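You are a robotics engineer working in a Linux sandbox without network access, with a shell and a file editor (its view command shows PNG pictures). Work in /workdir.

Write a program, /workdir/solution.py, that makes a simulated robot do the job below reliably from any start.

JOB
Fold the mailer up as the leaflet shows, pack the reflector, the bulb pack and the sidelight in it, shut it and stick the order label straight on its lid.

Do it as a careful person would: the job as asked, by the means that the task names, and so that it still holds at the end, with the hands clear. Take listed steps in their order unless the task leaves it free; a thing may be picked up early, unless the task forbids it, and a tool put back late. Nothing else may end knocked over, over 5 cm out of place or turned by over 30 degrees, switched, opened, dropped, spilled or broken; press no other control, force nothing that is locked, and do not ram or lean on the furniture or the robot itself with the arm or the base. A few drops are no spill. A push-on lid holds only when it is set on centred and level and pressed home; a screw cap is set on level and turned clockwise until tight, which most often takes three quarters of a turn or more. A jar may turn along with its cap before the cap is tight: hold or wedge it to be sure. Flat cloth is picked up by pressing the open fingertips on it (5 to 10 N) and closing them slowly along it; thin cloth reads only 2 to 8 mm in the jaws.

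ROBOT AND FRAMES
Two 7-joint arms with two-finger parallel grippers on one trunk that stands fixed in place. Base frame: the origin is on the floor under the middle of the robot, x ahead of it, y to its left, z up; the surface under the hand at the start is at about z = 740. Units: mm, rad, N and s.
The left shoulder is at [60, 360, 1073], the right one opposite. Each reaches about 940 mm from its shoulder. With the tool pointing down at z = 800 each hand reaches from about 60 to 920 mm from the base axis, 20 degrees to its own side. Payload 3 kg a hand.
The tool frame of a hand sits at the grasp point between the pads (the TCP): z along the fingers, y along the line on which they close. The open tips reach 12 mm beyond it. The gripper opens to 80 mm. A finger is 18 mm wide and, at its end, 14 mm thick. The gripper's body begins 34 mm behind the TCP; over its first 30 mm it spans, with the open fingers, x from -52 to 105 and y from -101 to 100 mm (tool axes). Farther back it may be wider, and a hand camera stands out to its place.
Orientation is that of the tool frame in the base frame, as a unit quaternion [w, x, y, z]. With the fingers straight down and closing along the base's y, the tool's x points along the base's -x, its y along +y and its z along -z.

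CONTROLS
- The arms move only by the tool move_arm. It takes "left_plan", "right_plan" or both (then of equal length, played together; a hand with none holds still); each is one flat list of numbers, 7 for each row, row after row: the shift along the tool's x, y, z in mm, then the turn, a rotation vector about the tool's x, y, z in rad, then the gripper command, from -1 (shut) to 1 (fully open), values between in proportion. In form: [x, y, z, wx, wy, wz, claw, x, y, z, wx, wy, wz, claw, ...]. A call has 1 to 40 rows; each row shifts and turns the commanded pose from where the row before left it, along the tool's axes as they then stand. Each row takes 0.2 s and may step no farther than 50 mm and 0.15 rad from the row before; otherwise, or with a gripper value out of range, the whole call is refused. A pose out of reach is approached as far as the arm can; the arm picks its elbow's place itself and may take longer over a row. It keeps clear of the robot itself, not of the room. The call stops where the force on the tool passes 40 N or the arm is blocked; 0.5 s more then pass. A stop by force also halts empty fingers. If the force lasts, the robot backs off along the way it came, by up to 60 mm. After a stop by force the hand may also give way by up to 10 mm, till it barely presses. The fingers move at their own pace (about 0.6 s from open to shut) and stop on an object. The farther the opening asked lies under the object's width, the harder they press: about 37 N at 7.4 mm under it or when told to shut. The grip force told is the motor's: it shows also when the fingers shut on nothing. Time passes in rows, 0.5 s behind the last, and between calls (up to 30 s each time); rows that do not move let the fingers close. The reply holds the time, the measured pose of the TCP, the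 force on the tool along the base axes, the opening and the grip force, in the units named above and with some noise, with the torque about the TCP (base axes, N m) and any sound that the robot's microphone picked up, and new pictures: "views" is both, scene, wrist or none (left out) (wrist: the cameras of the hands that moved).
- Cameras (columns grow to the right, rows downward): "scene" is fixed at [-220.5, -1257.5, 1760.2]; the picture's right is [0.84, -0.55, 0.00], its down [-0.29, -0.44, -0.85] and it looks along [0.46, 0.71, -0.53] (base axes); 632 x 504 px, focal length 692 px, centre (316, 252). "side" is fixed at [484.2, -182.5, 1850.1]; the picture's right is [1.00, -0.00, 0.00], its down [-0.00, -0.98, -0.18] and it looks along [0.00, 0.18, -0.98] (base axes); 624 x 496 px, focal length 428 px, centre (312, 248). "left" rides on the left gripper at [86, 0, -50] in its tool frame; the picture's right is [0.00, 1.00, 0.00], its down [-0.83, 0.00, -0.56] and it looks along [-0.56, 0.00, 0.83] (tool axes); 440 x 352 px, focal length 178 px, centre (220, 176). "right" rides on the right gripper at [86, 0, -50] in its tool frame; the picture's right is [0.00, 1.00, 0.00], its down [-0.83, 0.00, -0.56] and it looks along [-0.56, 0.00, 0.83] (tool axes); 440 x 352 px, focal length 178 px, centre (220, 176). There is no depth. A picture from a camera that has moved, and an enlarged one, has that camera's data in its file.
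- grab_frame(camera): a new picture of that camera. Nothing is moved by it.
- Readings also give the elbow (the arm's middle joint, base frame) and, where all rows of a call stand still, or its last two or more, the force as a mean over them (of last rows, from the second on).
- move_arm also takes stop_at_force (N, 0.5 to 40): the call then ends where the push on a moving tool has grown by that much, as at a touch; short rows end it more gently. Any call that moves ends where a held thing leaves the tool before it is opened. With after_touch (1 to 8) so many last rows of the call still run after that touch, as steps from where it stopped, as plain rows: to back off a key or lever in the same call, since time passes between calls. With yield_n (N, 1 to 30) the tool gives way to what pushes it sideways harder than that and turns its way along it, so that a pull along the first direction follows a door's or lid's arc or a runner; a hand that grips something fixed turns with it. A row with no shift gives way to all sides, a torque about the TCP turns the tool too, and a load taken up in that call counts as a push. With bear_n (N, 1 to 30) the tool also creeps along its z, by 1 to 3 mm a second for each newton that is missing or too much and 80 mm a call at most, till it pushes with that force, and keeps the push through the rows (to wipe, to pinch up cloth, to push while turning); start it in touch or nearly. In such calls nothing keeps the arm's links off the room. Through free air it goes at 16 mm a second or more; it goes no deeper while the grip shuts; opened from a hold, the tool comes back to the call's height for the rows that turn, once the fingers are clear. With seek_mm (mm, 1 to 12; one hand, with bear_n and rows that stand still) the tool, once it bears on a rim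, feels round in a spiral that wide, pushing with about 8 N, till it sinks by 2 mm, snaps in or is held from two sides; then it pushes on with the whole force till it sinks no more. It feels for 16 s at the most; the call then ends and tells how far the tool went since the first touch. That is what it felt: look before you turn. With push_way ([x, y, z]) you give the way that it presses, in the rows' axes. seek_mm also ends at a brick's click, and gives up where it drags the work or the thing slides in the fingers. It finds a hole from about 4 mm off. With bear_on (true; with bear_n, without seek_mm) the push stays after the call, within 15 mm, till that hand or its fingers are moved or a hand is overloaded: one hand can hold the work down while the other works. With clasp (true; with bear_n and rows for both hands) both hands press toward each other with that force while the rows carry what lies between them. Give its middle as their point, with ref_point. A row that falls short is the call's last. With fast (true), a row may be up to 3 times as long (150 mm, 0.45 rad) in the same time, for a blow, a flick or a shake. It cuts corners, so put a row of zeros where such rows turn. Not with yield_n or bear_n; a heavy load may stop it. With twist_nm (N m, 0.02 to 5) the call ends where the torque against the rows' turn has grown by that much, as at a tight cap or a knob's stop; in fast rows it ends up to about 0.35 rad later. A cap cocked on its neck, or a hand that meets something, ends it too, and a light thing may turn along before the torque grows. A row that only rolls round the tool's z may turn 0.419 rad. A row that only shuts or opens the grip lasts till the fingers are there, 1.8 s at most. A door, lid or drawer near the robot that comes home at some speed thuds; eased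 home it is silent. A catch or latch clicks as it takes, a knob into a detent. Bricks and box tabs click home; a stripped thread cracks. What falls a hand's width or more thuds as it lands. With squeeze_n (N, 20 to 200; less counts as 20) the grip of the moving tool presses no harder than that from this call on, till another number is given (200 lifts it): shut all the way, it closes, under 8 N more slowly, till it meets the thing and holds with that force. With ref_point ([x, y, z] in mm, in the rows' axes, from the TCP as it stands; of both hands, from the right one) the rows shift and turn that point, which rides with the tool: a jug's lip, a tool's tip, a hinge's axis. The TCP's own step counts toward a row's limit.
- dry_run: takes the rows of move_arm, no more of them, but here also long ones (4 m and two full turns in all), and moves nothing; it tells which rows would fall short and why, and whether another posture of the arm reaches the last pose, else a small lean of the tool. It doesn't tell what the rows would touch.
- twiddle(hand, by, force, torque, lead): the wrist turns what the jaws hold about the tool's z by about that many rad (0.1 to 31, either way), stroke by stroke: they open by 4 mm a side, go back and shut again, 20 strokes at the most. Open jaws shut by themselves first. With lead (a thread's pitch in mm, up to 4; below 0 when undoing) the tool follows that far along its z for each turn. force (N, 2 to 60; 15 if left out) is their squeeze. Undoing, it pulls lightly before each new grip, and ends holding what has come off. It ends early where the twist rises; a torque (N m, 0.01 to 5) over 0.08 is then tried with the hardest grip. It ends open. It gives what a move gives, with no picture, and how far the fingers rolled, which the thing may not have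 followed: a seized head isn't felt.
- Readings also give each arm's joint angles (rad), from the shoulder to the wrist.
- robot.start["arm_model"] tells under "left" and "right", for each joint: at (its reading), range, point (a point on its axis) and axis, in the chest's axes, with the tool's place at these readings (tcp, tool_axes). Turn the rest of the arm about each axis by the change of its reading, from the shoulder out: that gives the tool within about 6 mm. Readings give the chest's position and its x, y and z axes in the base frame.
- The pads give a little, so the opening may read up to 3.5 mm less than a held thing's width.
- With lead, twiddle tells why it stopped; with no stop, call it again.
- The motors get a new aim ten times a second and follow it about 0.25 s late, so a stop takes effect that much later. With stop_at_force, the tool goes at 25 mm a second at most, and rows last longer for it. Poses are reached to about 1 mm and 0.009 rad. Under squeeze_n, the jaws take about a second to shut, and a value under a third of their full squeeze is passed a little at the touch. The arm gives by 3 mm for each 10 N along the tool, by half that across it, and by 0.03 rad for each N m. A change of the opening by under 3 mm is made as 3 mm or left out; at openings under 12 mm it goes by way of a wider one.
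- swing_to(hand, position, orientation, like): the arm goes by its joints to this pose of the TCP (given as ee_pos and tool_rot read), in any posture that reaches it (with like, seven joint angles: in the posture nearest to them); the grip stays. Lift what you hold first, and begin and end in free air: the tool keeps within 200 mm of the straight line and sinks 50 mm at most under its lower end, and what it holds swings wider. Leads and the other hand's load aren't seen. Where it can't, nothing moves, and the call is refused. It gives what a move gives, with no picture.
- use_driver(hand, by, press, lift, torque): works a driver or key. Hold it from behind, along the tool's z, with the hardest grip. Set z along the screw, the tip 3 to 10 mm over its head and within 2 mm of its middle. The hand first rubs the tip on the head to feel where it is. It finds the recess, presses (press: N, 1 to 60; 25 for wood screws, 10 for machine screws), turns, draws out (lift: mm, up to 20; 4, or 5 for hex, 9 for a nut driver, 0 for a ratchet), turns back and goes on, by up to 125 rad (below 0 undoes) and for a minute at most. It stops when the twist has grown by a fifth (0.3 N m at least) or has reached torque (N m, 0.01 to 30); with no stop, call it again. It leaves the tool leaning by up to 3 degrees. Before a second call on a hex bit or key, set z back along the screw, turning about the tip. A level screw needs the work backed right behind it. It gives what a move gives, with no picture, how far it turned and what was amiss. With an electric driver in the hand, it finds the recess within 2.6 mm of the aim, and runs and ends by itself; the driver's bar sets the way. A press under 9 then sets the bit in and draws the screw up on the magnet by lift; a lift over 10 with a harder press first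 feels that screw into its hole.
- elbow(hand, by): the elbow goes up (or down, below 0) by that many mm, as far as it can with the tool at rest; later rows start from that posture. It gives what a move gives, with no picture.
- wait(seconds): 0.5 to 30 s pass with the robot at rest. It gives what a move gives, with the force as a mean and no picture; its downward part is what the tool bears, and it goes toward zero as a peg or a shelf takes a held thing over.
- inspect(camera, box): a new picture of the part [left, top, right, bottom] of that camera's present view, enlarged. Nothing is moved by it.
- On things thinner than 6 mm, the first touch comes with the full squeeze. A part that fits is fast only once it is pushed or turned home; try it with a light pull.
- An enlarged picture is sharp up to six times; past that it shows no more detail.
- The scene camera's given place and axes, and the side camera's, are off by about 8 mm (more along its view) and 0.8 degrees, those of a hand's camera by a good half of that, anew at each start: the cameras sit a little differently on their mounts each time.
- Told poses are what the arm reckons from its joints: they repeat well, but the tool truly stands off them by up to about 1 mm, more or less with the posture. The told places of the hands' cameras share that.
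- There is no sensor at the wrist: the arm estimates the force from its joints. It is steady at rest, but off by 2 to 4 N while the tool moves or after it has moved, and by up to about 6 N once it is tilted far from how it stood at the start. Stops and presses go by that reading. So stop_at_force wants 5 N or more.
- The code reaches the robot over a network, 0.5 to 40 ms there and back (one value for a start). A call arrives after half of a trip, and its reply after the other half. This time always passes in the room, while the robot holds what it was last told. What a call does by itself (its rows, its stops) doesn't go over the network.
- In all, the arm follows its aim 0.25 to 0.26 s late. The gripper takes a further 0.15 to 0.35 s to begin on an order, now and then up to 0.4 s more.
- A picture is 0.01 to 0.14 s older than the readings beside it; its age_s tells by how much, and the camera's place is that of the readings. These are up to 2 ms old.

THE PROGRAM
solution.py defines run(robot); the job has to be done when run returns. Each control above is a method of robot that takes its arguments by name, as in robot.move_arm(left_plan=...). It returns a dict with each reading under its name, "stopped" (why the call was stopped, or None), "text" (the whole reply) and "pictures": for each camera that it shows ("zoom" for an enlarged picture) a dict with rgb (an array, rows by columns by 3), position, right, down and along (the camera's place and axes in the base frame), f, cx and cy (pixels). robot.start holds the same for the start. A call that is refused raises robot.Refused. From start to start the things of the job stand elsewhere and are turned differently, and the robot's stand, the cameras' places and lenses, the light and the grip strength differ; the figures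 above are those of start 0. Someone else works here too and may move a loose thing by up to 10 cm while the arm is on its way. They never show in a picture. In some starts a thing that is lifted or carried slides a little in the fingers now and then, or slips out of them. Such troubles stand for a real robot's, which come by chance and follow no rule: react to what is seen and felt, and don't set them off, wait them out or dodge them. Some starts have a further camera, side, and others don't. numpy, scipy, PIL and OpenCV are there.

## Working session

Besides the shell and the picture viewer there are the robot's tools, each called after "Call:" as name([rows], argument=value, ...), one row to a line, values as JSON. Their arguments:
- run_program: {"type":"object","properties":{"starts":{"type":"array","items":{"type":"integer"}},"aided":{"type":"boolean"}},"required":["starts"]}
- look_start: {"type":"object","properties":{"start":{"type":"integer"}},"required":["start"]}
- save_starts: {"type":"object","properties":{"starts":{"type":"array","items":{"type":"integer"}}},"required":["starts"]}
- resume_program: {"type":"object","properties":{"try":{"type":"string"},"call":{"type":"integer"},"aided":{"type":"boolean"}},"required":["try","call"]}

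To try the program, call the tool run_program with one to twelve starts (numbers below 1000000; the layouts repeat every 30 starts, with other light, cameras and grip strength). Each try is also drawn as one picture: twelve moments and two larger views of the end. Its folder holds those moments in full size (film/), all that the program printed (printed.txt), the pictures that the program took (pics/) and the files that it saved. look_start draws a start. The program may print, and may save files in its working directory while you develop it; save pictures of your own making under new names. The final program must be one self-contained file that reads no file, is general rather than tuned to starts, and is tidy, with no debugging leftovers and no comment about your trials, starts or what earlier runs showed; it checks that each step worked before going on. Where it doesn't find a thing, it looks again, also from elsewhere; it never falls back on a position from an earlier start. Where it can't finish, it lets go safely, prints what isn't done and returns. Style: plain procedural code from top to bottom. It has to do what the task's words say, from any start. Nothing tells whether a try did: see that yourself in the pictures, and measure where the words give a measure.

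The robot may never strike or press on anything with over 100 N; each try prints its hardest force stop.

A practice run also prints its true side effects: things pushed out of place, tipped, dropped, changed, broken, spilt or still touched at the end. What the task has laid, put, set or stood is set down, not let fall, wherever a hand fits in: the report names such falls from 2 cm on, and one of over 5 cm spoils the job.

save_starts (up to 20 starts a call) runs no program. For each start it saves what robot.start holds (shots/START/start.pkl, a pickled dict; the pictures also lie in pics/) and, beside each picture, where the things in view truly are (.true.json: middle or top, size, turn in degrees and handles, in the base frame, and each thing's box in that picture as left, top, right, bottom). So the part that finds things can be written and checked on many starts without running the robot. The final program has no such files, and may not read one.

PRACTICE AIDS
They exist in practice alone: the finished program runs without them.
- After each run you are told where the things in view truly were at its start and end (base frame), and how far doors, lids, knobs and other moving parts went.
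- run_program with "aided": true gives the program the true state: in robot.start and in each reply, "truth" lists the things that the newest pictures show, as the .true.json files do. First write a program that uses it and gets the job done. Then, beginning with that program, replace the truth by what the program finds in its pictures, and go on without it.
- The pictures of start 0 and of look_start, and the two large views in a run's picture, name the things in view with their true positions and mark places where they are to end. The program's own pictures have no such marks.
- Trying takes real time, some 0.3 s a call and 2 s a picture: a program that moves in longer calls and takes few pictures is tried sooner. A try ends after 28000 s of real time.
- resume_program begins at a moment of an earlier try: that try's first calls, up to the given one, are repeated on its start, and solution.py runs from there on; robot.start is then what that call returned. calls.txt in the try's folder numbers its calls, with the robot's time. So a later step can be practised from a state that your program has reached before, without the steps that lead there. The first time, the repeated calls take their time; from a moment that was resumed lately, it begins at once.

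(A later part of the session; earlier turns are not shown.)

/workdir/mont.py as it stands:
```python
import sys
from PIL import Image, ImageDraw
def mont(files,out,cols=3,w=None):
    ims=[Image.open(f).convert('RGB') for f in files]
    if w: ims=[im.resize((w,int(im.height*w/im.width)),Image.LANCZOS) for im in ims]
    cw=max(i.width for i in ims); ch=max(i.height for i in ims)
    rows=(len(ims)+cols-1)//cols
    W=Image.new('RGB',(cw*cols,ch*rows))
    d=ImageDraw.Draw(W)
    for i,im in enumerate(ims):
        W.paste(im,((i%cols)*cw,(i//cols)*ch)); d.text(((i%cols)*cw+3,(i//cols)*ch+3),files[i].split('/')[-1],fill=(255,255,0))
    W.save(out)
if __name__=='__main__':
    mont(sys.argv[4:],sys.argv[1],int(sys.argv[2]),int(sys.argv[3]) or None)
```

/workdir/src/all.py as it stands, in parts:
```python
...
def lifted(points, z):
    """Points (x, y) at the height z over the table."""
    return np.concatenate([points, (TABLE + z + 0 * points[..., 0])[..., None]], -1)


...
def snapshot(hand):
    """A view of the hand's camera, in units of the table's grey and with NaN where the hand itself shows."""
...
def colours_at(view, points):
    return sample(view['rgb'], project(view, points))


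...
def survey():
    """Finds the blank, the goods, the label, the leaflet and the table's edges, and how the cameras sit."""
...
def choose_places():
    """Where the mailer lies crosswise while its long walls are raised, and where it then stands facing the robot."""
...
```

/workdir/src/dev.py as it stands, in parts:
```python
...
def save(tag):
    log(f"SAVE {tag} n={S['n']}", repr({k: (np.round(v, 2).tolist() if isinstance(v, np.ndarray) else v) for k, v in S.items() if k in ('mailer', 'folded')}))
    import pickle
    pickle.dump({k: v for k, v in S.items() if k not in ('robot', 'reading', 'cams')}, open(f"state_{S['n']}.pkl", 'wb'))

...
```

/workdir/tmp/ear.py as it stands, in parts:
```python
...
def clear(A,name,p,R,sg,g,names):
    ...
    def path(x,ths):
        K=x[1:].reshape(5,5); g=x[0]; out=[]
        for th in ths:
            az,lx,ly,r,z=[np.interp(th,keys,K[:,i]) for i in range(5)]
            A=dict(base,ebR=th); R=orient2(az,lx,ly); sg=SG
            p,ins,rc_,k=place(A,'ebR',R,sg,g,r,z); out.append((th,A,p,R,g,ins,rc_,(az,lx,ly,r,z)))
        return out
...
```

```bash
cd /workdir && sed -n 950,1469p src/all.py; cat src/dev.py
```

```text
    """Presses the fingertips on the card at `point`, which holds the mailer on the table."""
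    lowest = vec(-6 * np.sign(round(R[2, 0], 2)), 0, 9)
    touch = on_mailer((*point, 6), R, opening, lowest)
    travel(hand, shifted(touch, (0, 0, 8)))
    free = force(hand)
    move(hand, [shifted(touch, (0, 0, -4))], step=2)
    press(hand, 14, free)
    if measured(hand)[0][2] < touch[0][2] - 8:
        raise Trouble('the card gives way under the fingers')


def finger_corner(R, inward):
    """The outer tip corner of that open finger which stands toward `inward`, in tool axes."""
    return vec(0, 53.5 * np.sign(R[:, 1] @ vec(*inward)), 12)


def front_wall():
    """One hand holds the floor down; a fingertip of the other pushes on the wall's edge and takes it up and over."""
    def at(y, z, lean=0.0):
        R = attitude(180, lean, 270)
        return on_mailer((-50, y, z), R, 80, finger_corner(R, (0, 1, 0)))

    lay_crosswise()
    press_down('left', (25, 26), attitude(270, 42, 90), 50)
    travel('right', at(-120, 8))
    table = feel_table({'right': at(-120, 0)})['right']
    move('right', [at(-119, table + 1), at(-111.5, table + 0.6)], step=1.5)
    arc = along([(3, 60.5, 0), (60, 60, 0), (100, 59.5, 12), (125, 61, 14), (147, 62.5, 14)], 4)
    move('right', [at(-LONG_CREASE - r * cos(a) + 1.2 * sin(a), 1.5 + r * sin(a) - 1.2 * cos(a), lean)
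                   for a, r, lean in arc])
    angles()  # DEV
    order('wait', seconds=CREASING_TIME)
    move('right', [at(-10, 60, 14), at(-60, 80, 8), at(-90, 90)], step=15)
    withdraw('left')
    return is_folded('front wall', (-60, -30, 30, 60), (-68,), (3,))


def lift_flap_edge():
    """Creases the tuck flap a little, so that the fingers can get under it."""
    def at(y, z):
        return on_mailer((40, y, z), attitude(180), 80, finger_corner(attitude(180), (0, -1, 0)))

    press_down('right', (0, 150), attitude(230, 24, 230), 66)
    travel('left', at(277, 8))
    table = feel_table({'left': at(277, 0)})['left']
    move('left', [at(275, table + 1), at(267, table + 0.6)], step=1.5)
    move('left', [at(FLAP_CREASE + 53 * cos(a) + 1.2 * sin(a), 1.5 + 53 * sin(a) - 1.2 * cos(a))
                  for a in range(4, 53, 4)])
    angles()  # DEV
    order('wait', seconds=3)
    move('left', [at(265, 44), at(285, 42), at(320, 50)], step=8)
    raised = shifted(S['aim']['right'], (0, 0, 12))
    move('right', [raised, backed(raised, 50)])
    withdraw('right')


def raise_back_wall():
    """One hand holds the near side wall on the table; the other slides in under the lid and pushes the wall over."""
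    def under(x, y, z, lean):
        return on_mailer((x, y, z), attitude(90, lean, 90), 12, (-9, 0, 12))

    inward = np.clip(S['near edge'] + 198 - S['mailer'][0], 0, 35)
    press_down('right', (inward - 188, 0), attitude(180, 0.8 * inward, 180), 66)
    travel('left', under(-30, 286, 12, 22))
    move('left', [under(-30, 277, 9, 24), under(-30, 260, 9, 24)], step=6)
    lift = along([(0, 260, 9, 24), (2, 257, 18, 33), (5, 251, 36, 43), (8, 243, 56, 52), (11, 232, 70, 58)], 1)
    slide = along([(0, 232, 70, 58), (9, 202, 74, 61), (18, 180, 87, 68), (27, 158, 94, 72), (36, 136, 90, 70),
                   (45, 112, 80, 64), (54, 90, 68, 58), (60, 74, 61, 53)], 1)
    arc = along([(72, 60, 50), (85, 56, 44), (100, 55, 33), (120, 55, 22), (143, 55, 12)], 4)
    way_in = [under(-30, *row[1:]) for row in lift]
    way_in += [under(-55 + 22 * abs((k + 1) % 6 - 3), y, z, lean) for k, y, z, lean in slide]
    way_over_floor = [under(0, LONG_CREASE + r * cos(a), r * sin(a), lean) for a, r, lean in arc]
    move('left', way_in + way_over_floor)
    angles()  # DEV
    order('wait', seconds=CREASING_TIME)
    move('left', way_over_floor[::-2])
    angles()  # DEV
    withdraw('right')
    withdraw('left', 280, (0, 50, 40))


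def back_wall():
    bring_to(S['crosswise'])
    lift_flap_edge()
    raise_back_wall()
    return is_folded('back wall', (-50, 0, 50), (150, 190), (3,))


# --------------------------------------------------------------------------------------- the ears and the side walls

def fold_front_ear(hand):
    """Sweeps one finger round the ear's crease; `a` is the ear's angle."""
    def at(a, z=26.0):
        off = 1.5 + 9 * abs(cos(a)) + 6.75 * abs(sin(a))
        r = np.interp(a, (0, 60, 100, 155), (36, 36, 41, 34))
        point = (85 + r * cos(a) + off * sin(a), -LONG_CREASE + r * sin(a) - off * cos(a), z)
        R = attitude(270)
        return on_mailer(point, R, 80, vec(0, 46.75 * np.sign(R[:, 1] @ vec(-1, 0, 0)), 12), -SIDE[hand])

    travel(hand, at(-35, 80), 130)
    move(hand, [at(a) for a in range(-35, 156, 10)], step=20)
    angles()  # DEV
    order('wait', seconds=CREASING_TIME)
    move(hand, [at(140), at(125), at(110), at(95), at(95, 90)], step=20)
    angles()  # DEV


def fold_back_ear(hand):
    """Sweeps one finger round the ear's crease, with the hand leant clear of the lid."""
    # The ear's angle, the camera's heading, the lean (x, y) and the fingertip (X, Y, Z).
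    sweep = [(-10, 1, 36, -8, 124, 86, 36), (15, -8, 38, -3, 127, 63, 38), (40, -16, 41, 2, 119, 39, 41),
             (65, -50, 40, -13, 108, 30, 41), (90, -83, 40, -29, 92, 29, 41), (125, -100, 46, -31, 72, 26, 42),
             (158, -98, 37, -32, 57, 36, 38)]
    way = [on_mailer(row[4:], leant(*row[1:4]), 63, (0, -38.25, 12), -SIDE[hand]) for row in along(sweep, 5)]
    travel(hand, shifted(way[0], (0, SIDE[hand] * 70, 10), 80), 200)
    move(hand, [shifted(way[0], (0, 0, 0), 80)], step=20)
    move(hand, way, step=20)
    angles()  # DEV
    order('wait', seconds=CREASING_TIME)
    move(hand, way[-1:18:-2])
    angles()  # DEV
    withdraw(hand, 200)


def ears(hand):
    """Turns in both ears on this hand's side, while the other hand holds the front wall."""
    bring_to(S['facing'])
    take_front_wall(other(hand))
    fold_front_ear(hand)
    fold_back_ear(hand)
    look_from({hand: on_mailer((150, 0, 180), attitude(0), 80, side=-SIDE[hand])})
    turned_in = all(is_bare((105, 115, 125), (y,), (35, 42), -SIDE[hand]) for y in (-54, 54))
    let_go_front_wall(other(hand))
    look_at_mailer()
    return turned_in


def curl_side_wall(hand):
    """Gets under the side wall while the other hand tilts the mailer, and ends astride the upright outer wall."""
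    def at(x, z, camera, lean, opening):
        R = rot_x(8 * (camera - 180) / 90) @ attitude(camera, lean, 0)
        return on_mailer((x, -8, z), R, opening, (0, opening / 2, 12), -SIDE[hand])

    holder = other(hand)
    travel(hand, at(245, 20, 180, 48, 0), 240)
    move(holder, [wall_grip(holder, 0, tilt=7)], turn=0.03)
    angles()  # DEV
    move(hand, [at(235, 11, 180, 48, 0), at(202, 11, 180, 48, 0)], step=12)
    move_both({hand: [at(202 - k, 11 + 5.5 * k, 180, 49, 0) for k in range(1, 6)],
               holder: [wall_grip(holder, 0, 45 - 0.4 * k, tilt=7 - 1.4 * k) for k in range(1, 6)]})
    angles()  # DEV
    curl = along([(0, 197, 38, 180, 50, 0), (4, 178, 64, 180, 50, 0), (8, 157, 84, 200, 50, 0),
                  (14, 135, 93, 240, 50, 0), (19, 110, 96, 270, 50, 0), (23, 90, 99, 270, 50, 49),
                  (27, 59, 93, 270, 50, 49)], 1)
    move(hand, [at(*row[1:]) for row in curl])


def push_lid_upright(hand):
    """Pushes the back wall upright by the flap, so that its ears pass under the tops of the side walls."""
    def at(y, z):
        return on_mailer((28, y, z), attitude(0, 40, 0), 0, side=-SIDE[hand])

    travel(hand, at(185, 240), 250)
    move(hand, [at(185, 172), at(150, 178), at(100, 186), at(60, 188), at(44, 188)], step=12)
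    angles()  # DEV


def fold_side_wall(hand):
    """Rolls the hand upright astride the outer wall, which turns the inner wall down into the box."""
    def astride(x, z, lean, opening):
        return on_mailer((x, -8, z), rot_x(8) @ attitude(270, lean, 0), opening, (0, -opening / 2, 12), -SIDE[hand])

    roll = along([(0, 55, 50, 49), (6, 42, 35, 45), (11, 37, 20, 38), (15, 32, 8, 30.5), (18, 29, 0, 23)], 1)
    roll = [astride(90.3, *row[1:]) for row in roll]
    creased_already = is_bare((195, 210), (-30, 0, 30), (3,), -SIDE[hand])
    if creased_already:
        travel(hand, astride(200, 46, 50, 49), 240)
        move(hand, [astride(x, z, 50, 49) for x, z in ((160, 42), (123, 42), (106, 50))] + roll[:10], step=6)
        roll = roll[10:]
    else:
        curl_side_wall(hand)
    angles()  # DEV
    let_go_front_wall(other(hand))
    push_lid_upright(other(hand))
    move(hand, roll[:-5])
    order('wait', seconds=5)
    move(hand, roll[-5:])


def lock_side_wall(hand):
    """Clamps the two layers and rocks the hand inward, which levers the tab into its slot; the palm presses it home."""
    def at(z, lean, opening):
        return on_mailer((85, -8, z), rot_x(8) @ attitude(270, lean, 0), opening, (0, 0, 0), -SIDE[hand])

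    clicks = S['clicks']
    move(hand, [at(41, -3, 26), at(40, -8, 27)] + [at(40, -8, 0)] * 3)
    move(hand, [at(40, 0, 0)], turn=0.04)
    grip(hand, 15)
    grip(hand, 0)
    tab(hand, 'shut')  # DEV
    if width(hand) < 5:
        raise Trouble('the side wall is not in the fingers')
    move(hand, [at(38.5, -17, 0)], turn=0.03)
    tab(hand, 'pried')  # DEV
    grip(hand, 18)
    move(hand, [at(38, 0, 15), at(36, 0, 14), at(33, 0, 14), at(29, 0, 14)])
    tab(hand, 'home')  # DEV
    return S['clicks'] > clicks or measured(hand)[0][2] < TABLE + 34.4


def side_wall(hand):
    """Folds the double wall on this hand's side over its ears and locks it."""
    holder = other(hand)
    bring_to(S['facing'])
    take_front_wall(holder)
    fold_side_wall(hand)
    locked = any(lock_side_wall(hand) for _ in range(4))
    move(hand, [shifted(backed(S['aim'][hand], 70), (0, 0, 0), 22)], step=15)
    move(holder, [shifted(S['aim'][holder], (20, 0, 70))])
    withdraw(holder, 260)
    withdraw(hand, 250, (0, 60 * SIDE[hand], 10))
    return is_folded(hand + ' wall', (115, 150), (-30, 0, 30), (3,), -SIDE[hand]) and locked


# ----------------------------------------------------------------------------------------------------------- packing

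# Where the fingertips let go of each thing (X, Y, Z), and how the hand leans there to clear the side walls.
BERTHS = {'reflector': (-44.5, 2.5, 18.5, 17), 'bulb pack': (38, 4, 18, -12), 'sidelight': (-6, 4, 24, 0)}


def put_in(name):
    """Carries the thing low to the mailer, over its wall and down into it; sets it down again if it has slid."""
    def at(x, y, z, lean=0.0, opening=0):
        return on_mailer((x, y - 8, z), rot_x(7) @ rot_y(lean) @ attitude(270), opening)

    x, y, z, lean = BERTHS[name]
    beside = at(-270, -15, 26)
    travel('left', beside, 38)
    if sits_well('left', name):
        travel('left', at(x, -18, 88, lean), 100)
        opening = width('left') + 8
        way_down = [at(x, y, 82, lean), at(x, y, z + 22, lean)]
        if sits_well('left', name) and worked(move, 'left', way_down, step=20, jolts=0):
            lower('left', at(x, y, z, lean))
            angles()  # DEV
            let_go = [shifted(S['aim']['left'], (0, 0, 0), opening)] * 3
            move('left', let_go + [at(x, y, 80, lean, opening), at(x, -25, 92, lean, opening)], step=20)
            goods()  # DEV
            travel('left', at(-270, -25, 92, 0, 80), 104)
            S['goods'][name] = vec(*placed((x, y), S['mailer']), 0)
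            S['goods'][name] = search_good('left', name)
            return
        travel('left', beside, 115)
    set_down('left', name, vec(*placed((-270, -15), S['mailer']), 0))


def pack(name):
    """Takes the thing and puts it in, till it is seen in the box."""
    for _ in range(8):
        if take_good('left', name):
            look_at_mailer(['right'])
            put_in(name)
        rest('left')
        from_middle = placed(S['goods'][name][:2] - S['mailer'][:2], (0, 0, -S['mailer'][2]))
        log(f"  packed#{S['n']}", name, from_middle.round())  # DEV
        if np.all(np.abs(from_middle) < (80, 50)):
            return True
    return False


# ---------------------------------------------------------------------------------------------------------- shutting

SIDEWAYS = attitude(180, 77, 0)


def hold_box(hand):
    """Presses the fingertips on the top of the side wall."""
    touch = on_mailer((86, -10, BOX_HEIGHT), SIDEWAYS, 44, (-9, 0, 12), -SIDE[hand])
    travel(hand, shifted(touch, (0, 35 * SIDE[hand], 12)), 130)
    move(hand, [shifted(touch, (0, 0, 5))] * 2, step=12)
    free = force(hand)
    move(hand, [shifted(touch, (0, 0, -2.5))], step=2.5)
    press(hand, 12, free)


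def let_go_box(hand):
    pose = S['aim'][hand]
    move(hand, [shifted(pose, (0, y * SIDE[hand], z)) for y, z in ((0, 5), (8, 10), (70, 30))], step=20)


def fold_wing(hand):
    """Sweeps one finger round the crease of the upright lid's wing, `r` from it; `a` is the wing's angle."""
    def at(a, r, opening):
        corner = (opening / 2 + 13.5 * (a < 90)) * np.sign(SIDEWAYS[:, 1] @ vec(0, -1, 0))
        point = (77.2 + r * cos(a) + 1.5 * sin(a), 54 - r * sin(a) + 1.5 * cos(a), 98)
        return on_mailer(point, SIDEWAYS, opening, (0, corner, 12), -SIDE[hand])

    to_square = along([(-25, 36, 40), (85, 36, 40)], 10)
    beyond = along([(95, 24, 40), (115, 30, 34), (135, 32, 26), (155, 32, 16.5)], 5)
    travel(hand, shifted(at(*to_square[0]), (0, 50 * SIDE[hand], 10)), 130)
    move(hand, [at(*row) for row in to_square], step=20)
    move(hand, [at(*row) for row in beyond])
    angles()  # DEV
    order('wait', seconds=CREASING_TIME)
    way_back = [at(a, r, opening + 6) for a, r, opening in beyond[::-2]]
    move(hand, way_back + [backed(at(*beyond[0][:2], 46), 50)], step=15)
    angles()  # DEV


def wing(hand):
    hold_box(other(hand))
    fold_wing(hand)
    let_go_box(other(hand))
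    look_at_mailer()
    return is_bare((100, 110, 120), (54,), (110, 130), -SIDE[hand])


def over_lid(hand, y, z, lean, opening, depth=12):
    """The hand astride lid and flap, with the point `depth` of its rear finger's face at (y, z)."""
    return on_mailer((12, y, z), rot_x(lean) @ attitude(0), opening, (0, -opening / 2, depth), -SIDE[hand])


def fold_flap(hand):
    """Presses the flap over with the palm, while the fingers keep it from slipping away."""
    travel(hand, over_lid(hand, 85, 240, 0, 80), 250)
    down = ((85, 222, 80), (72, 205, 80), (58, 180, 80), (54, 167, 80), (54, 167, 63))
    move(hand, [over_lid(hand, y, z, 0, opening, -34) for y, z, opening in down], step=8)
    angles()  # DEV
    tilt = [over_lid(hand, 53.5, 166.5, lean, 63, -34) for lean in range(6, 31, 6)]
    move(hand, tilt)
    angles()  # DEV
    order('wait', seconds=CREASING_TIME)
    move(hand, tilt[::-1] + [over_lid(hand, 55, 170, 0, 80, -34)])
    angles()  # DEV


def shut_lid(hand):
    """Brings the lid down with the flap tucked in behind the front wall, and presses it home."""
    hinge, opening = vec(LONG_CREASE, 64.5), 44

    def tuck(lid, flap):
        """The front fingertip on the flap and the rear one just over the lid, at these angles of the two."""
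        tip = placed((1, 30), (0, 99.7, flap))
        lean = max(0, lid - np.degrees(np.arccos((2 - tip[0]) / opening)))
        y, z = placed(tip, (*hinge, lid)) + opening * vec(cos(lean), sin(lean))
        return over_lid(hand, y, z, lean, opening)

    def push(lid, lean):
        """The rear fingertip on the lid."""
        return over_lid(hand, *placed((1, 60), (*hinge, lid)), lean, opening)

    move(hand, [shifted(S['aim'][hand], (0, 0, 62))] + [shifted(tuck(0, 70), (0, 0, 12))] * 2, step=20)
    for part in ([(0, 70), (10, 88), (34, 96)], [(34, 96), (50, 113)], [(50, 113), (58, 113), (66, 109)]):
        move(hand, [tuck(*row) for row in along(part, 2.5)])
        angles()  # DEV
    move(hand, [push(*row) for row in along([(67, 19), (72, 12), (78, 2), (87, -8)], 1.5)])
    angles()  # DEV
    for depth in (0, 1.5, 3):
        move(hand, [shifted(push(90, -8), (0, 0, -depth))], step=2)
    angles()  # DEV
    move(hand, [shifted(push(90, -8), (0, 0, 60))], step=5)
    angles()  # DEV


def shut():
    hold_box('left')
    fold_flap('right')
    shut_lid('right')
    let_go_box('left')
    return is_folded('lid', (-76, 76), (-30, -10, 10), (85, 91))


# --------------------------------------------------------------------------------------------------------- the label

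def label_grip(opening, shift=(0, 0, 0), lean=59.0):
    """The pinch on the near right corner of the label."""
    turn = rot_z(S['label'][2])
    R = turn @ attitude(270, lean, 0)
    return lifted(S['label'][:2], LABEL_HEIGHT) + turn @ (vec(22, -19, 0) + shift) - 12 * R[:, 2], R, opening


def look_at_label():
    """Measures the label on its feeder from close by, and looks around for it if it isn't there."""
    for _ in range(3):
        travel('right', label_grip(80, (0, 10, 85), 25), 200)
        order('wait', seconds=0.5)
        place, share = refine([snapshot('right')], 'label', LABEL_EDGES, S['label'], (14, 6, 3))
        log(f"  label#{S['n']}", place.round(1), (place - S['label']).round(1), round(share, 2))  # DEV
        if share > 0.6:
            return place
        place, quality = find_label(look_around(['right'])[:2])
        if quality < 0.5 or np.linalg.norm(place[:2] - S['label'][:2]) > 130:
            break
        S['label'] = place
    raise Trouble('the label is not on its feeder')


def take_label():
    """Pinches the free edge of the label and peels it off its feeder."""
    S['label'] = look_at_label()
    move('right', [label_grip(30, (50, 0, 60), 45), label_grip(30, (35, 0, 4))], step=20)
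    move('right', [label_grip(30)], step=8)
    move('right', [label_grip(0, (0, 0, z)) for z in (0, 0, 1, 2, 3, 3, 3)])
    move('right', [label_grip(0, (0, 0, 15)), label_grip(0, (0, 0, 60))], step=4)
    lab()  # DEV


def look_at_held_label(wanted):
    """The place of the label that hangs over the lid near `wanted`; it slopes down from the fingers."""
    edges = edges_of(LABEL * (cos(35), 1), (103, 103))
    edges[:, 4:] += edges[:, :1] * sin(35) / cos(35)
    for y in (-29, 0):
        views = look_from({'left': on_mailer((-35, y, 275), attitude(180), 80)})
        seen, share = refine(views, 'label', edges, wanted, (16, 8, 4, 2))
        log('  held label', (seen - wanted).round(1), round(share, 2))  # DEV
        if share > 0.3:
            return seen
    raise Trouble('the label is not in the fingers')


def stick_label():
    """Lays the label's free end on the lid and pins it there, lets go of the other end and presses it all down."""
    def held(x, z, opening=0):
        """The pinch over the lid, corrected for how the label hangs in it."""
        p, R, _ = on_mailer((x, -19, BOX_HEIGHT + z), attitude(270, 59, 0), opening)
        turn = rot_z(wanted[2] - seen[2])
        return turn @ (p - vec(*seen[:2], 0)) + vec(*wanted[:2], 0), turn @ R, opening

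    def on_lid(x, z, opening=12):
        return on_mailer((x, 0, BOX_HEIGHT + z), attitude(180, 25, 180), opening, (9, 0, 12))

    # Held by one corner, the label turns a little as it drops flat, so it is laid on turned the other way.
    seen = wanted = vec(*placed((12, -0.5), S['mailer']), S['mailer'][2] - 1.6)
    travel('right', held(31.5, 50), 140)
    seen = look_at_held_label(wanted)
    lab()  # DEV
    move('left', [on_mailer((-150, 0, 200), attitude(180, 25, 180), 12)])
    move('right', [held(31.5, 50), held(32, 35), held(35.5, 26), held(38, 19)], step=3)
    travel('left', on_lid(-9, 20), 100)
    move('left', [on_lid(-9, 4), on_lid(-9, -2)], step=4)
    lab()  # DEV
    move('right', [held(38, 19, 13)] * 4)
    move('right', [held(57, 22, 13), held(82, 34, 13)], step=4)
    withdraw('right', 150)
    for x in (-9, 10, 30, 50):
        move('left', [shifted(S['aim']['left'], (0, 0, 14))] + [on_lid(x, z, 22) for z in (12, 12, 3, -2)], step=10)
    lab()  # DEV
    withdraw('left', 150)


def label():
    take_label()
    look_at_mailer(['left'], aside=False)
    stick_label()
    look_at_mailer()
    wanted = vec(*placed((20, 0), S['mailer']), S['mailer'][2])
    place, share = refine(S['views'], 'label', edges_of(LABEL, (64, 64)), wanted, (14, 6, 3))
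    log('  label fit', (place - wanted).round(1), round(share, 2))  # DEV
    return bool(share > 0.3 and abs(place[2] - wanted[2]) < 6)


# ----------------------------------------------------------------------------------------------------------- the job

STAGES = [
    ('finding the things', survey),
    ('making room', make_room),
    ('the front wall', front_wall),
    ('the back wall', back_wall),
    ('the right ears', ears, 'right'),
    ('the left ears', ears, 'left'),
    ('the left side wall', side_wall, 'left'),
    ('the right side wall', side_wall, 'right'),
    ('packing the reflector', pack, 'reflector'),
    ('packing the bulb pack', pack, 'bulb pack'),
    ('packing the sidelight', pack, 'sidelight'),
    ('the left wing', wing, 'left'),
    ('the right wing', wing, 'right'),
    ('shutting the lid', shut),
    ('the label', label),
]


def get_clear():
    """Sets down what is carried, lets go, draws the hands out of the work and takes them aside."""
    for hand in sorted(HANDS, key=lambda hand: -S['aim'][hand][0][2]):
        p, R, opening = S['aim'][hand]
        if opening == 0 and width(hand) > 25:
            worked(lower, hand, (vec(p[0], p[1], max(TABLE + 17, p[2] - 195)), R, 0))
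        worked(grip, hand, max(opening, width(hand) + 15))
        if p[2] < TABLE + 240:
            worked(move, hand, [backed(S['aim'][hand], 60)], step=15)
        worked(withdraw, hand, 280)
    rest(*HANDS)


def tried(stage, *arguments):
    """Does a stage; where it fails, clears the hands, looks anew and does it again."""
    for _ in range(3):
        if worked(stage, *arguments):
            return True
        log('FAILED', stage.__name__, arguments); angles()  # DEV
        if not any(worked(get_clear) for _ in range(2)):
            break
        if stage is not survey and not worked(look_at_mailer):
            break
    return False


def run(robot):
    np.seterr(all='ignore')
    S.update({'robot': robot, 'reading': robot.start, 'clicks': 0, 'folded': set(), 'mailer': np.zeros(3),
              'left edge': 640, 'grey': {}, 'mount': {hand: np.zeros(6) for hand in HANDS}})
    S['aim'] = {hand: (*measured(hand), width(hand)) for hand in HANDS}
    begin(robot); S['quiet'] = 1  # DEV
    for done, (name, *stage) in enumerate(STAGES):
        if not tried(*stage):
            print('Not done:', ', '.join(left_over[0] for left_over in STAGES[done:]))
            return
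        print('Done:', name)
        log('STAGE', name, True); angles(); save(name)  # DEV


LOG = open('log.txt', 'w')
def log(*a): print(*a, file=LOG, flush=True)
def note(h):
    r = S['reading']; p, R = measured(h)
    ex = [l for l in r['text'].split('\n') if not (l.startswith(('left_', 'right_', 'chest', 't:', 'truth', 'stopped in', 'stops so')) or 'allow a turn' in l)]
    x, y, yaw = S.get('mailer', (0, 0, 0)); Q = rot_z(-yaw)
    q = Q @ (p + 12 * R[:, 2] - vec(x, y, TABLE)); F = Q @ force(h); e = Q @ (S['aim'][h][0] - p)
    f = lambda v: ' '.join('%.0f' % x for x in v); g = lambda v: ' '.join('%.1f' % x for x in v)
    if S.get('quiet') and not r['stopped'] and not ex and np.linalg.norm(F) < 5: return
    log(f"#{S['n']} t{r['t']:.0f} {h[0]} p {f(q)} e {g(e)} F {f(F)} w{width(h):.0f}", *(['q', g(r[h + '_joint angles'])] if S.get('joints') or 'reach' in r['text'] else []), (r['stopped'] or '')[:75], *[e[:200] for e in ex])
def truth(cams=('side',)):
    T = {}
    for c in cams:
        S['n'] += 1
        T.update({t['name']: t for t in S['robot'].grab_frame(camera=c).get('truth', [])})
    return T
SHORT = lambda n: ''.join(w[0] for w in n.split()[1:])
def angles(cams=('side',), tag=''):
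    if not S.get('aided') or S.get('mute'): return
    T = truth(S.get('watch', cams if 'side' in S['cams'] else ('scene',))); m = T.get('mailer')
    log(f"   #{S['n']}", tag, m and (*[round(x) for x in m['centre'][:2]], round(m['yaw']), m['tilt']), ' '.join(f"{SHORT(n)}={t['now']:.0f}" for n, t in sorted(T.items()) if 'now' in t and abs(t['now']) > 1.5))
    return T
def exact(T):
    m = T['mailer']; yaw = m['yaw']; c = vec(*m['centre'][:2])
    S['mailer'] = (c[0], c[1], yaw)
def zoom_at(cam, P, half):
    c = S['cams'][cam]
    d = np.array(P, float) - np.array(c['position']); z = d @ np.array(c['along'])
    u = c['cx'] + c['f'] * (d @ np.array(c['right'])) / z; v = c['cy'] + c['f'] * (d @ np.array(c['down'])) / z
    r = c['f'] * half / z; H, W = c['rgb'].shape[:2]; S['n'] += 1
    return S['robot'].inspect(camera=cam, box=[float(b) for b in [max(0, u - r * 1.25), max(0, v - r), min(W, u + r * 1.25), min(H, v + r)]])
def shot(cam='scene', at=(0, 0, 60), half=170):
    if cam not in S['cams']:
        S['n'] += 1; S['cams'][cam] = S['robot'].grab_frame(camera=cam)['pictures'][cam]
    r = zoom_at(cam, on_mailer(at, np.eye(3), 0, (0, 0, 0))[0], half)
    T = {t['name']: t for t in r.get('truth', [])}; m = T.get('mailer')
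    log(f"    shot#{S['n']}", m and (m['centre'], m['yaw'], m['tilt']), ' '.join(f"{SHORT(n)}={t['now']:.0f}" for n, t in sorted(T.items()) if 'now' in t and abs(t['now']) > 1.5))
    return T
def begin(robot, n=0):
    np.set_printoptions(precision=2, suppress=True, linewidth=250); np.seterr(all='ignore')
    S.update(aided='truth' in robot.start, folded=set(), grey={}, mount={h: np.zeros(6) for h in HANDS}, clicks=0, robot=robot, reading=robot.start, n=n, table=740.0, cams={k: v for k, v in robot.start.get('pictures', {}).items() if k in ('scene', 'side')})
    S['aim'] = {h: (*measured(h), width(h)) for h in HANDS}


def save(tag):
    log(f"SAVE {tag} n={S['n']}", repr({k: (np.round(v, 2).tolist() if isinstance(v, np.ndarray) else v) for k, v in S.items() if k in ('mailer', 'folded')}))
    import pickle
    pickle.dump({k: v for k, v in S.items() if k not in ('robot', 'reading', 'cams')}, open(f"state_{S['n']}.pkl", 'wb'))

def local(t):
    x, y, yaw = S['mailer']
    return (rot_z(-yaw) @ (vec(*t['centre']) - vec(x, y, TABLE))).round(), round(wrap(t['yaw'] - yaw)), t.get('tilt')
def goods():
    if S.get('aided'):
        T = truth(('side', 'left') if 'side' in S['cams'] else ('scene', 'left')); log('   goods', *[f"{n[0]} {local(T[n])}" for n in GOODS if n in T])
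def lab():
    if S.get('aided'):
        T = truth(('scene', 'right')); t = T.get('order label'); log(f"   lab#{S['n']}", t and (t['centre'], t['yaw'], local(t), t['foot_top_z']))
def tab(hand, tag=''):
    if not S.get('aided'): return
    T = truth(S.get('watch', ('side', hand) if 'side' in S['cams'] else ('scene', hand))); a = [T.get(f'mailer {hand} {n}', {}).get('now', np.nan) for n in ('outer wall', 'wall top', 'inner wall')]
    c = np.cumsum(a); L = vec(63, 6.8, 63.8); p, R = measured(hand); x, y, yaw = S['mailer']; q = rot_z(-yaw) @ (p + 12 * R[:, 2] - vec(x, y, TABLE)); F = rot_z(-yaw) @ force(hand)
    m = T.get('mailer'); dx = m and (rot_z(-yaw) @ (vec(*m['centre']) - vec(x, y, 0)))[0]
    log(f"   tab#{S['n']}", tag, a, 'X %.1f z %.1f' % (88.2 + L @ cos(c), 1.5 + L @ sin(c)), 'tip %.1f %.1f' % (abs(q[0]), q[2]), 'w%.1f' % width(hand), F.round(), 'T%.2f' % (rot_z(-yaw) @ vec(*S['reading'][hand + '_wrist_torque']))[1], 'g%.0f' % S['reading'][hand + '_grip_force'], 'clicks', S['clicks'], 'box %.0f' % (dx or 0))
def true_error(place):
    if not S.get('aided'): return ''
    m = {t['name']: t for t in S.get('last_truth', [])}.get('mailer')
    return m and ('err', (rot_z(-place[2]) @ vec(*(place[:2] - m['centre'][:2]), 0))[:2].round(1), round(wrap(place[2] - m['yaw']), 1))
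```

```bash
cd /workdir && ls runs | tail -14; ls runs/088_start25 runs/088_start25/pics | head -60; cat runs/088_start25/printed.txt; cat runs/088_start26/printed.txt; cat tmp/verdict.sh
```

```text
086_start49
087_start31
087_start32
087_start37
088_start20
088_start21
088_start22
088_start23
088_start24
088_start25
088_start26
088_start27
088_start28
088_start29
runs/088_start25:
calls.txt
film
film.png
pics
printed.txt
solution.py

runs/088_start25/pics:
000_left.json
000_left.png
000_right.json
000_right.png
000_scene.json
000_scene.png
000_side.json
000_side.png
002_left.json
002_left.png
003_right.json
003_right.png
006_left.json
006_left.png
007_right.json
007_right.png
009_left.json
009_left.png
010_right.json
010_right.png
013_left.json
013_left.png
014_right.json
014_right.png
016_left.json
016_left.png
017_right.json
017_right.png
021_left.json
021_left.png
032_left.json
032_left.png
043_left.json
043_left.png
054_left.json
054_left.png
055_right.json
055_right.png
066_left.json
066_left.png
067_right.json
067_right.png
078_left.json
078_left.png
079_right.json
079_right.png
100_left.json
100_left.png
101_right.json
101_right.png
136_left.json
Done: finding the things
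Done: making room
Done: the front wall
Trouble in back_wall: the card gives way under the fingers
Trouble in back_wall: the card gives way under the fingers
Trouble in back_wall: the card gives way under the fingers
Not done: the back wall, the right ears, the left ears, the left side wall, the right side wall, packing the reflector, packing the bulb pack, packing the sidelight, the left wing, the right wing, shutting the lid, the label
Done: finding the things
Done: making room
Trouble in move_both: the arm met something
Trouble in front_wall: there is no room to turn the blank
Trouble in front_wall: there is no room to turn the blank
Trouble in front_wall: there is no room to turn the blank
Not done: the front wall, the back wall, the right ears, the left ears, the left side wall, the right side wall, packing the reflector, packing the bulb pack, packing the sidelight, the left wing, the right wing, shutting the lid, the label
# last stage and end state of each start of the latest run
k=$(ls /workdir/runs | tail -1 | cut -d_ -f1)
for d in /workdir/runs/${k}_start*; do echo "== $(basename $d) $(grep STAGE $d/log.txt | tail -1) | $(grep 'label fit' $d/log.txt | tail -1)"; grep -E "TROUBLE|False|stopped|reach|thud|search${1:+|$1}" $d/log.txt | grep -v "left the tool" | sed 's/stopped in row/STOP/; s/the force on the tool passed its limit/force/; s/; the commanded p.*//; s/out of reach, approached as far as the arm can/OOR/; s/array//g; s/np.float64//g' | cut -c1-${W:-160}; done
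```

```bash
cd /workdir && python3 mont.py tmp/m.png 4 440 runs/088_start25/pics/000_scene.png runs/088_start25/pics/000_side.png runs/088_start25/pics/01{3_left,4_right,6_left,7_right}.png runs/088_start26/pics/000_scene.png runs/088_start26/pics/000_side.png; head -30 runs/088_start25/calls.txt | cut -c1-200; cat runs/088_start25/pics/002_left.json
```

```text
1 4.0 s move_arm
2 4.0 s grab_frame
3 4.0 s grab_frame
4 6.6 s move_arm
5 6.6 s grab_frame
6 6.6 s grab_frame
7 9.8 s move_arm
8 9.8 s grab_frame
9 9.8 s grab_frame
10 15.6 s move_arm
11 15.6 s grab_frame
12 15.7 s grab_frame
13 17.8 s move_arm
14 17.8 s grab_frame
15 17.9 s grab_frame
16 21.5 s move_arm
17 22.6 s wait
18 22.6 s grab_frame
19 24.1 s move_arm
20 25.3 s move_arm
21 27.1 s move_arm
22 28.4 s move_arm
23 29.6 s move_arm
24 32.5 s move_arm
25 34.9 s move_arm
26 35.9 s wait
27 35.9 s grab_frame
28 37.5 s move_arm
29 39.1 s move_arm
30 41.7 s move_arm
{"position": [559.3, 474.1, 1158.2], "right": [1.0, 0.0017, 0.0003], "down": [0.0015, -0.9252, 0.3797], "along": [0.0009, -0.3797, -0.9252], "f": 178.2, "cx": 220.0, "cy": 176.0, "age_s": 0.026}
```

View /workdir/tmp/m.png

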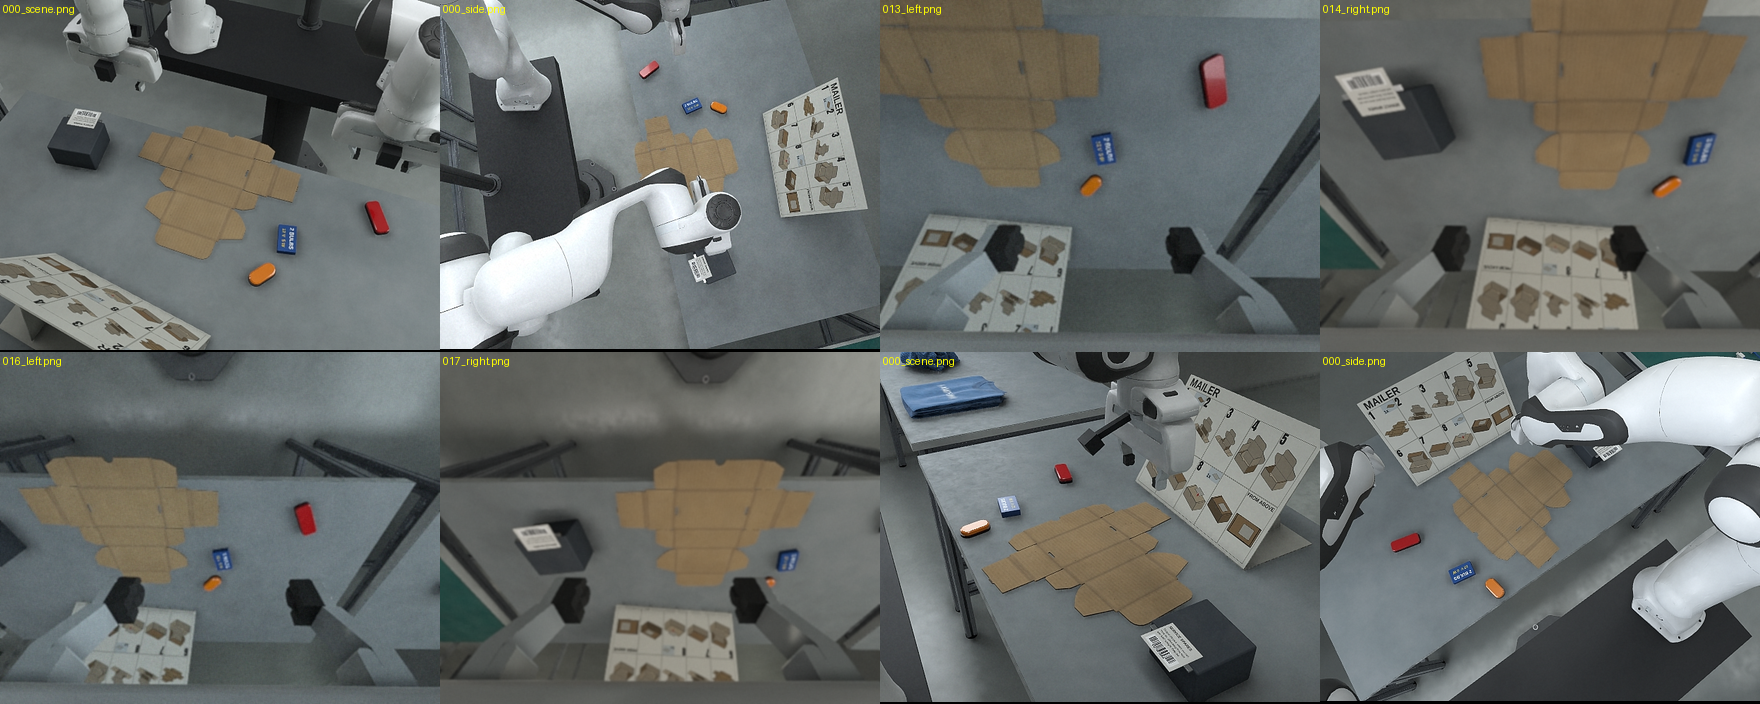

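```bash
cd /workdir && cat > tmp/replay.py <<'E'
import sys, glob, json, os, re, numpy as np
from PIL import Image
sys.path.insert(0,'/workdir')
src=''.join(l for l in open('/workdir/src/all.py') if not l.rstrip().endswith('# DEV'))
import types
M=types.ModuleType('M'); exec(compile(src,'all','exec'),M.__dict__)
np.set_printoptions(precision=1,suppress=True,linewidth=200); np.seterr(all='ignore')
class Rob:
    class Refused(Exception): pass
    def __init__(s,d):
        s.f={h:sorted(f for f in glob.glob(f'{d}/pics/*_{h}.png') if '/000_' not in f) for h in M.HANDS}
    def grab_frame(s,camera):
        f=s.f[camera].pop(0); j=json.load(open(f[:-3]+'json')); j['rgb']=np.array(Image.open(f).convert('RGB'))
        return {'pictures':{camera:j}}
def load(d):
    S=M.S; S.clear()
    S.update({'robot':Rob(d),'clicks':0,'folded':set(),'mailer':np.zeros(3),'left edge':640,'grey':{},'mount':{h:np.zeros(6) for h in M.HANDS}})
    keep=[]
    def look_from(poses):
        S['views']=[M.snapshot(h) for h in poses]; keep.extend(S['views']); return S['views']
    M.look_from=look_from
    M.survey()
    return keep
if __name__=='__main__':
    for d in sys.argv[1:]:
        v=load(d); S=M.S; M.choose_places()
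        print(d[-8:],'near',S['near edge'],'left',S['left edge'],'leaflet',S['leaflet'].min(),'mailer',S['mailer'],'label',S['label'],'cross',S['crosswise'],S['facing'])
E
python3 tmp/replay.py runs/088_start2?
```

```text
_start20 near 252.0 left 648.0 leaflet 688.0 mailer [461.7  -2.5  81.3] label [ 449.8 -303.3  -86.2] cross [453.  56.   0.] [490. 146. -90.]
_start21 near 352.0 left 596.0 leaflet 788.0 mailer [461.6 -84.7 -63.4] label [ 464.  -369.9 -118.6] cross [562. -12.   0.] [490.  78. -90.]
_start22 near 304.0 left 496.0 leaflet 764.0 mailer [ 474.5 -104.1  -50.7] label [ 442.6 -413.5 -102.8] cross [514.  -56.9   0. ] [490.   33.1 -90. ]
_start23 near 252.0 left 548.0 leaflet 684.0 mailer [480.6 -19.  123.7] label [ 539.4 -364.7 -106.7] cross [456.   -7.3   0. ] [489.   82.7 -90. ]
_start24 near 300.0 left 444.0 leaflet 760.0 mailer [ 457.5 -301.3  123.4] label [ 477.2 -569.   -91.2] cross [510. -80.   0.] [490.   0. -90.]
_start25 near 408.0 left 548.0 leaflet 912.0 mailer [520.7 -90.8 -90.2] label [ 544.7 -470.3  -82.4] cross [618. -80.   0.] [518.   0. -90.]
_start26 near 304.0 left 496.0 leaflet 792.0 mailer [ 542.3 -119.2 -171.1] label [ 497.6 -509.3  -90.1] cross [514. -80.   0.] [490.   0. -90.]
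_start27 near 304.0 left 500.0 leaflet 728.0 mailer [ 452.2 -124.1 -152.4] label [ 593.7 -533.4  -90.6] cross [514. -80.   0.] [490.   0. -90.]
_start28 near 252.0 left 548.0 leaflet 696.0 mailer [ 466.2  -78.4 -141.7] label [ 441.4 -506.5  -61.4] cross [462.  -69.6   0. ] [490.   0. -90.]
_start29 near 252.0 left 496.0 leaflet 720.0 mailer [365.7 -89.3 -89.4] label [ 439.3 -519.5 -114.8] cross [478. -80.   0.] [490.   0. -90.]
```

```bash
cd /workdir && cat > tmp/edge.py <<'E'
from replay import *
import cv2
d=sys.argv[1]
views=load(d); S=M.S
ims=[]
for v in views[6:10]:
    rgb=M.colours_at(v,M.lifted(M.MAP,0)); ims.append(np.nan_to_num(rgb)*110)
im=np.clip(np.concatenate(ims,0),0,255).astype(np.uint8)
Image.fromarray(im).resize((im.shape[1]*2,im.shape[0]*2)).crop((0,0,750,2100)).save('tmp/e.png')
MAP=M.MAP
grid=np.ascontiguousarray(MAP[:,(MAP[0,:,1]>-700)&(MAP[0,:,1]<450)])
rgb=np.concatenate([M.colours_at(v,M.lifted(grid,0)) for v in views],1)
steps=np.ma.median(np.ma.masked_invalid(np.abs(rgb[4:]-rgb[:-4]).sum(2)),axis=1).filled(1)
for x,s in zip(grid[2:-2,0,0],steps):
    if 340<x<520: print(int(x),round(float(s),2),end=' | ')
E
python3 tmp/edge.py runs/088_start25; python3 - <<'E'
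from PIL import Image
im=Image.open('/workdir/tmp/e.png'); w,h=im.size
o=Image.new('RGB',(1500,1052)); 
for k in range(4): o.paste(im.crop((0,526*k,750,526*(k+1))),(750*(k%2),526*(k//2)))
o.save('/workdir/tmp/e.png')
E
```

```text
344 0.14 | 348 0.14 | 352 0.15 | 356 0.15 | 360 0.15 | 364 0.15 | 368 0.15 | 372 0.13 | 376 0.1 | 380 0.1 | 384 0.1 | 388 0.1 | 392 0.1 | 396 0.12 | 400 0.16 | 404 0.19 | 408 0.2 | 412 0.21 | 416 0.14 | 420 0.09 | 424 0.07 | 428 0.07 | 432 0.07 | 436 0.07 | 440 0.08 | 444 0.14 | 448 0.14 | 452 0.13 | 456 0.14 | 460 0.11 | 464 0.08 | 468 0.06 | 472 0.09 | 476 0.14 | 480 0.09 | 484 0.06 | 488 0.05 | 492 0.04 | 496 0.05 | 500 0.05 | 504 0.06 | 508 0.06 | 512 0.05 | 516 0.06 | 
```

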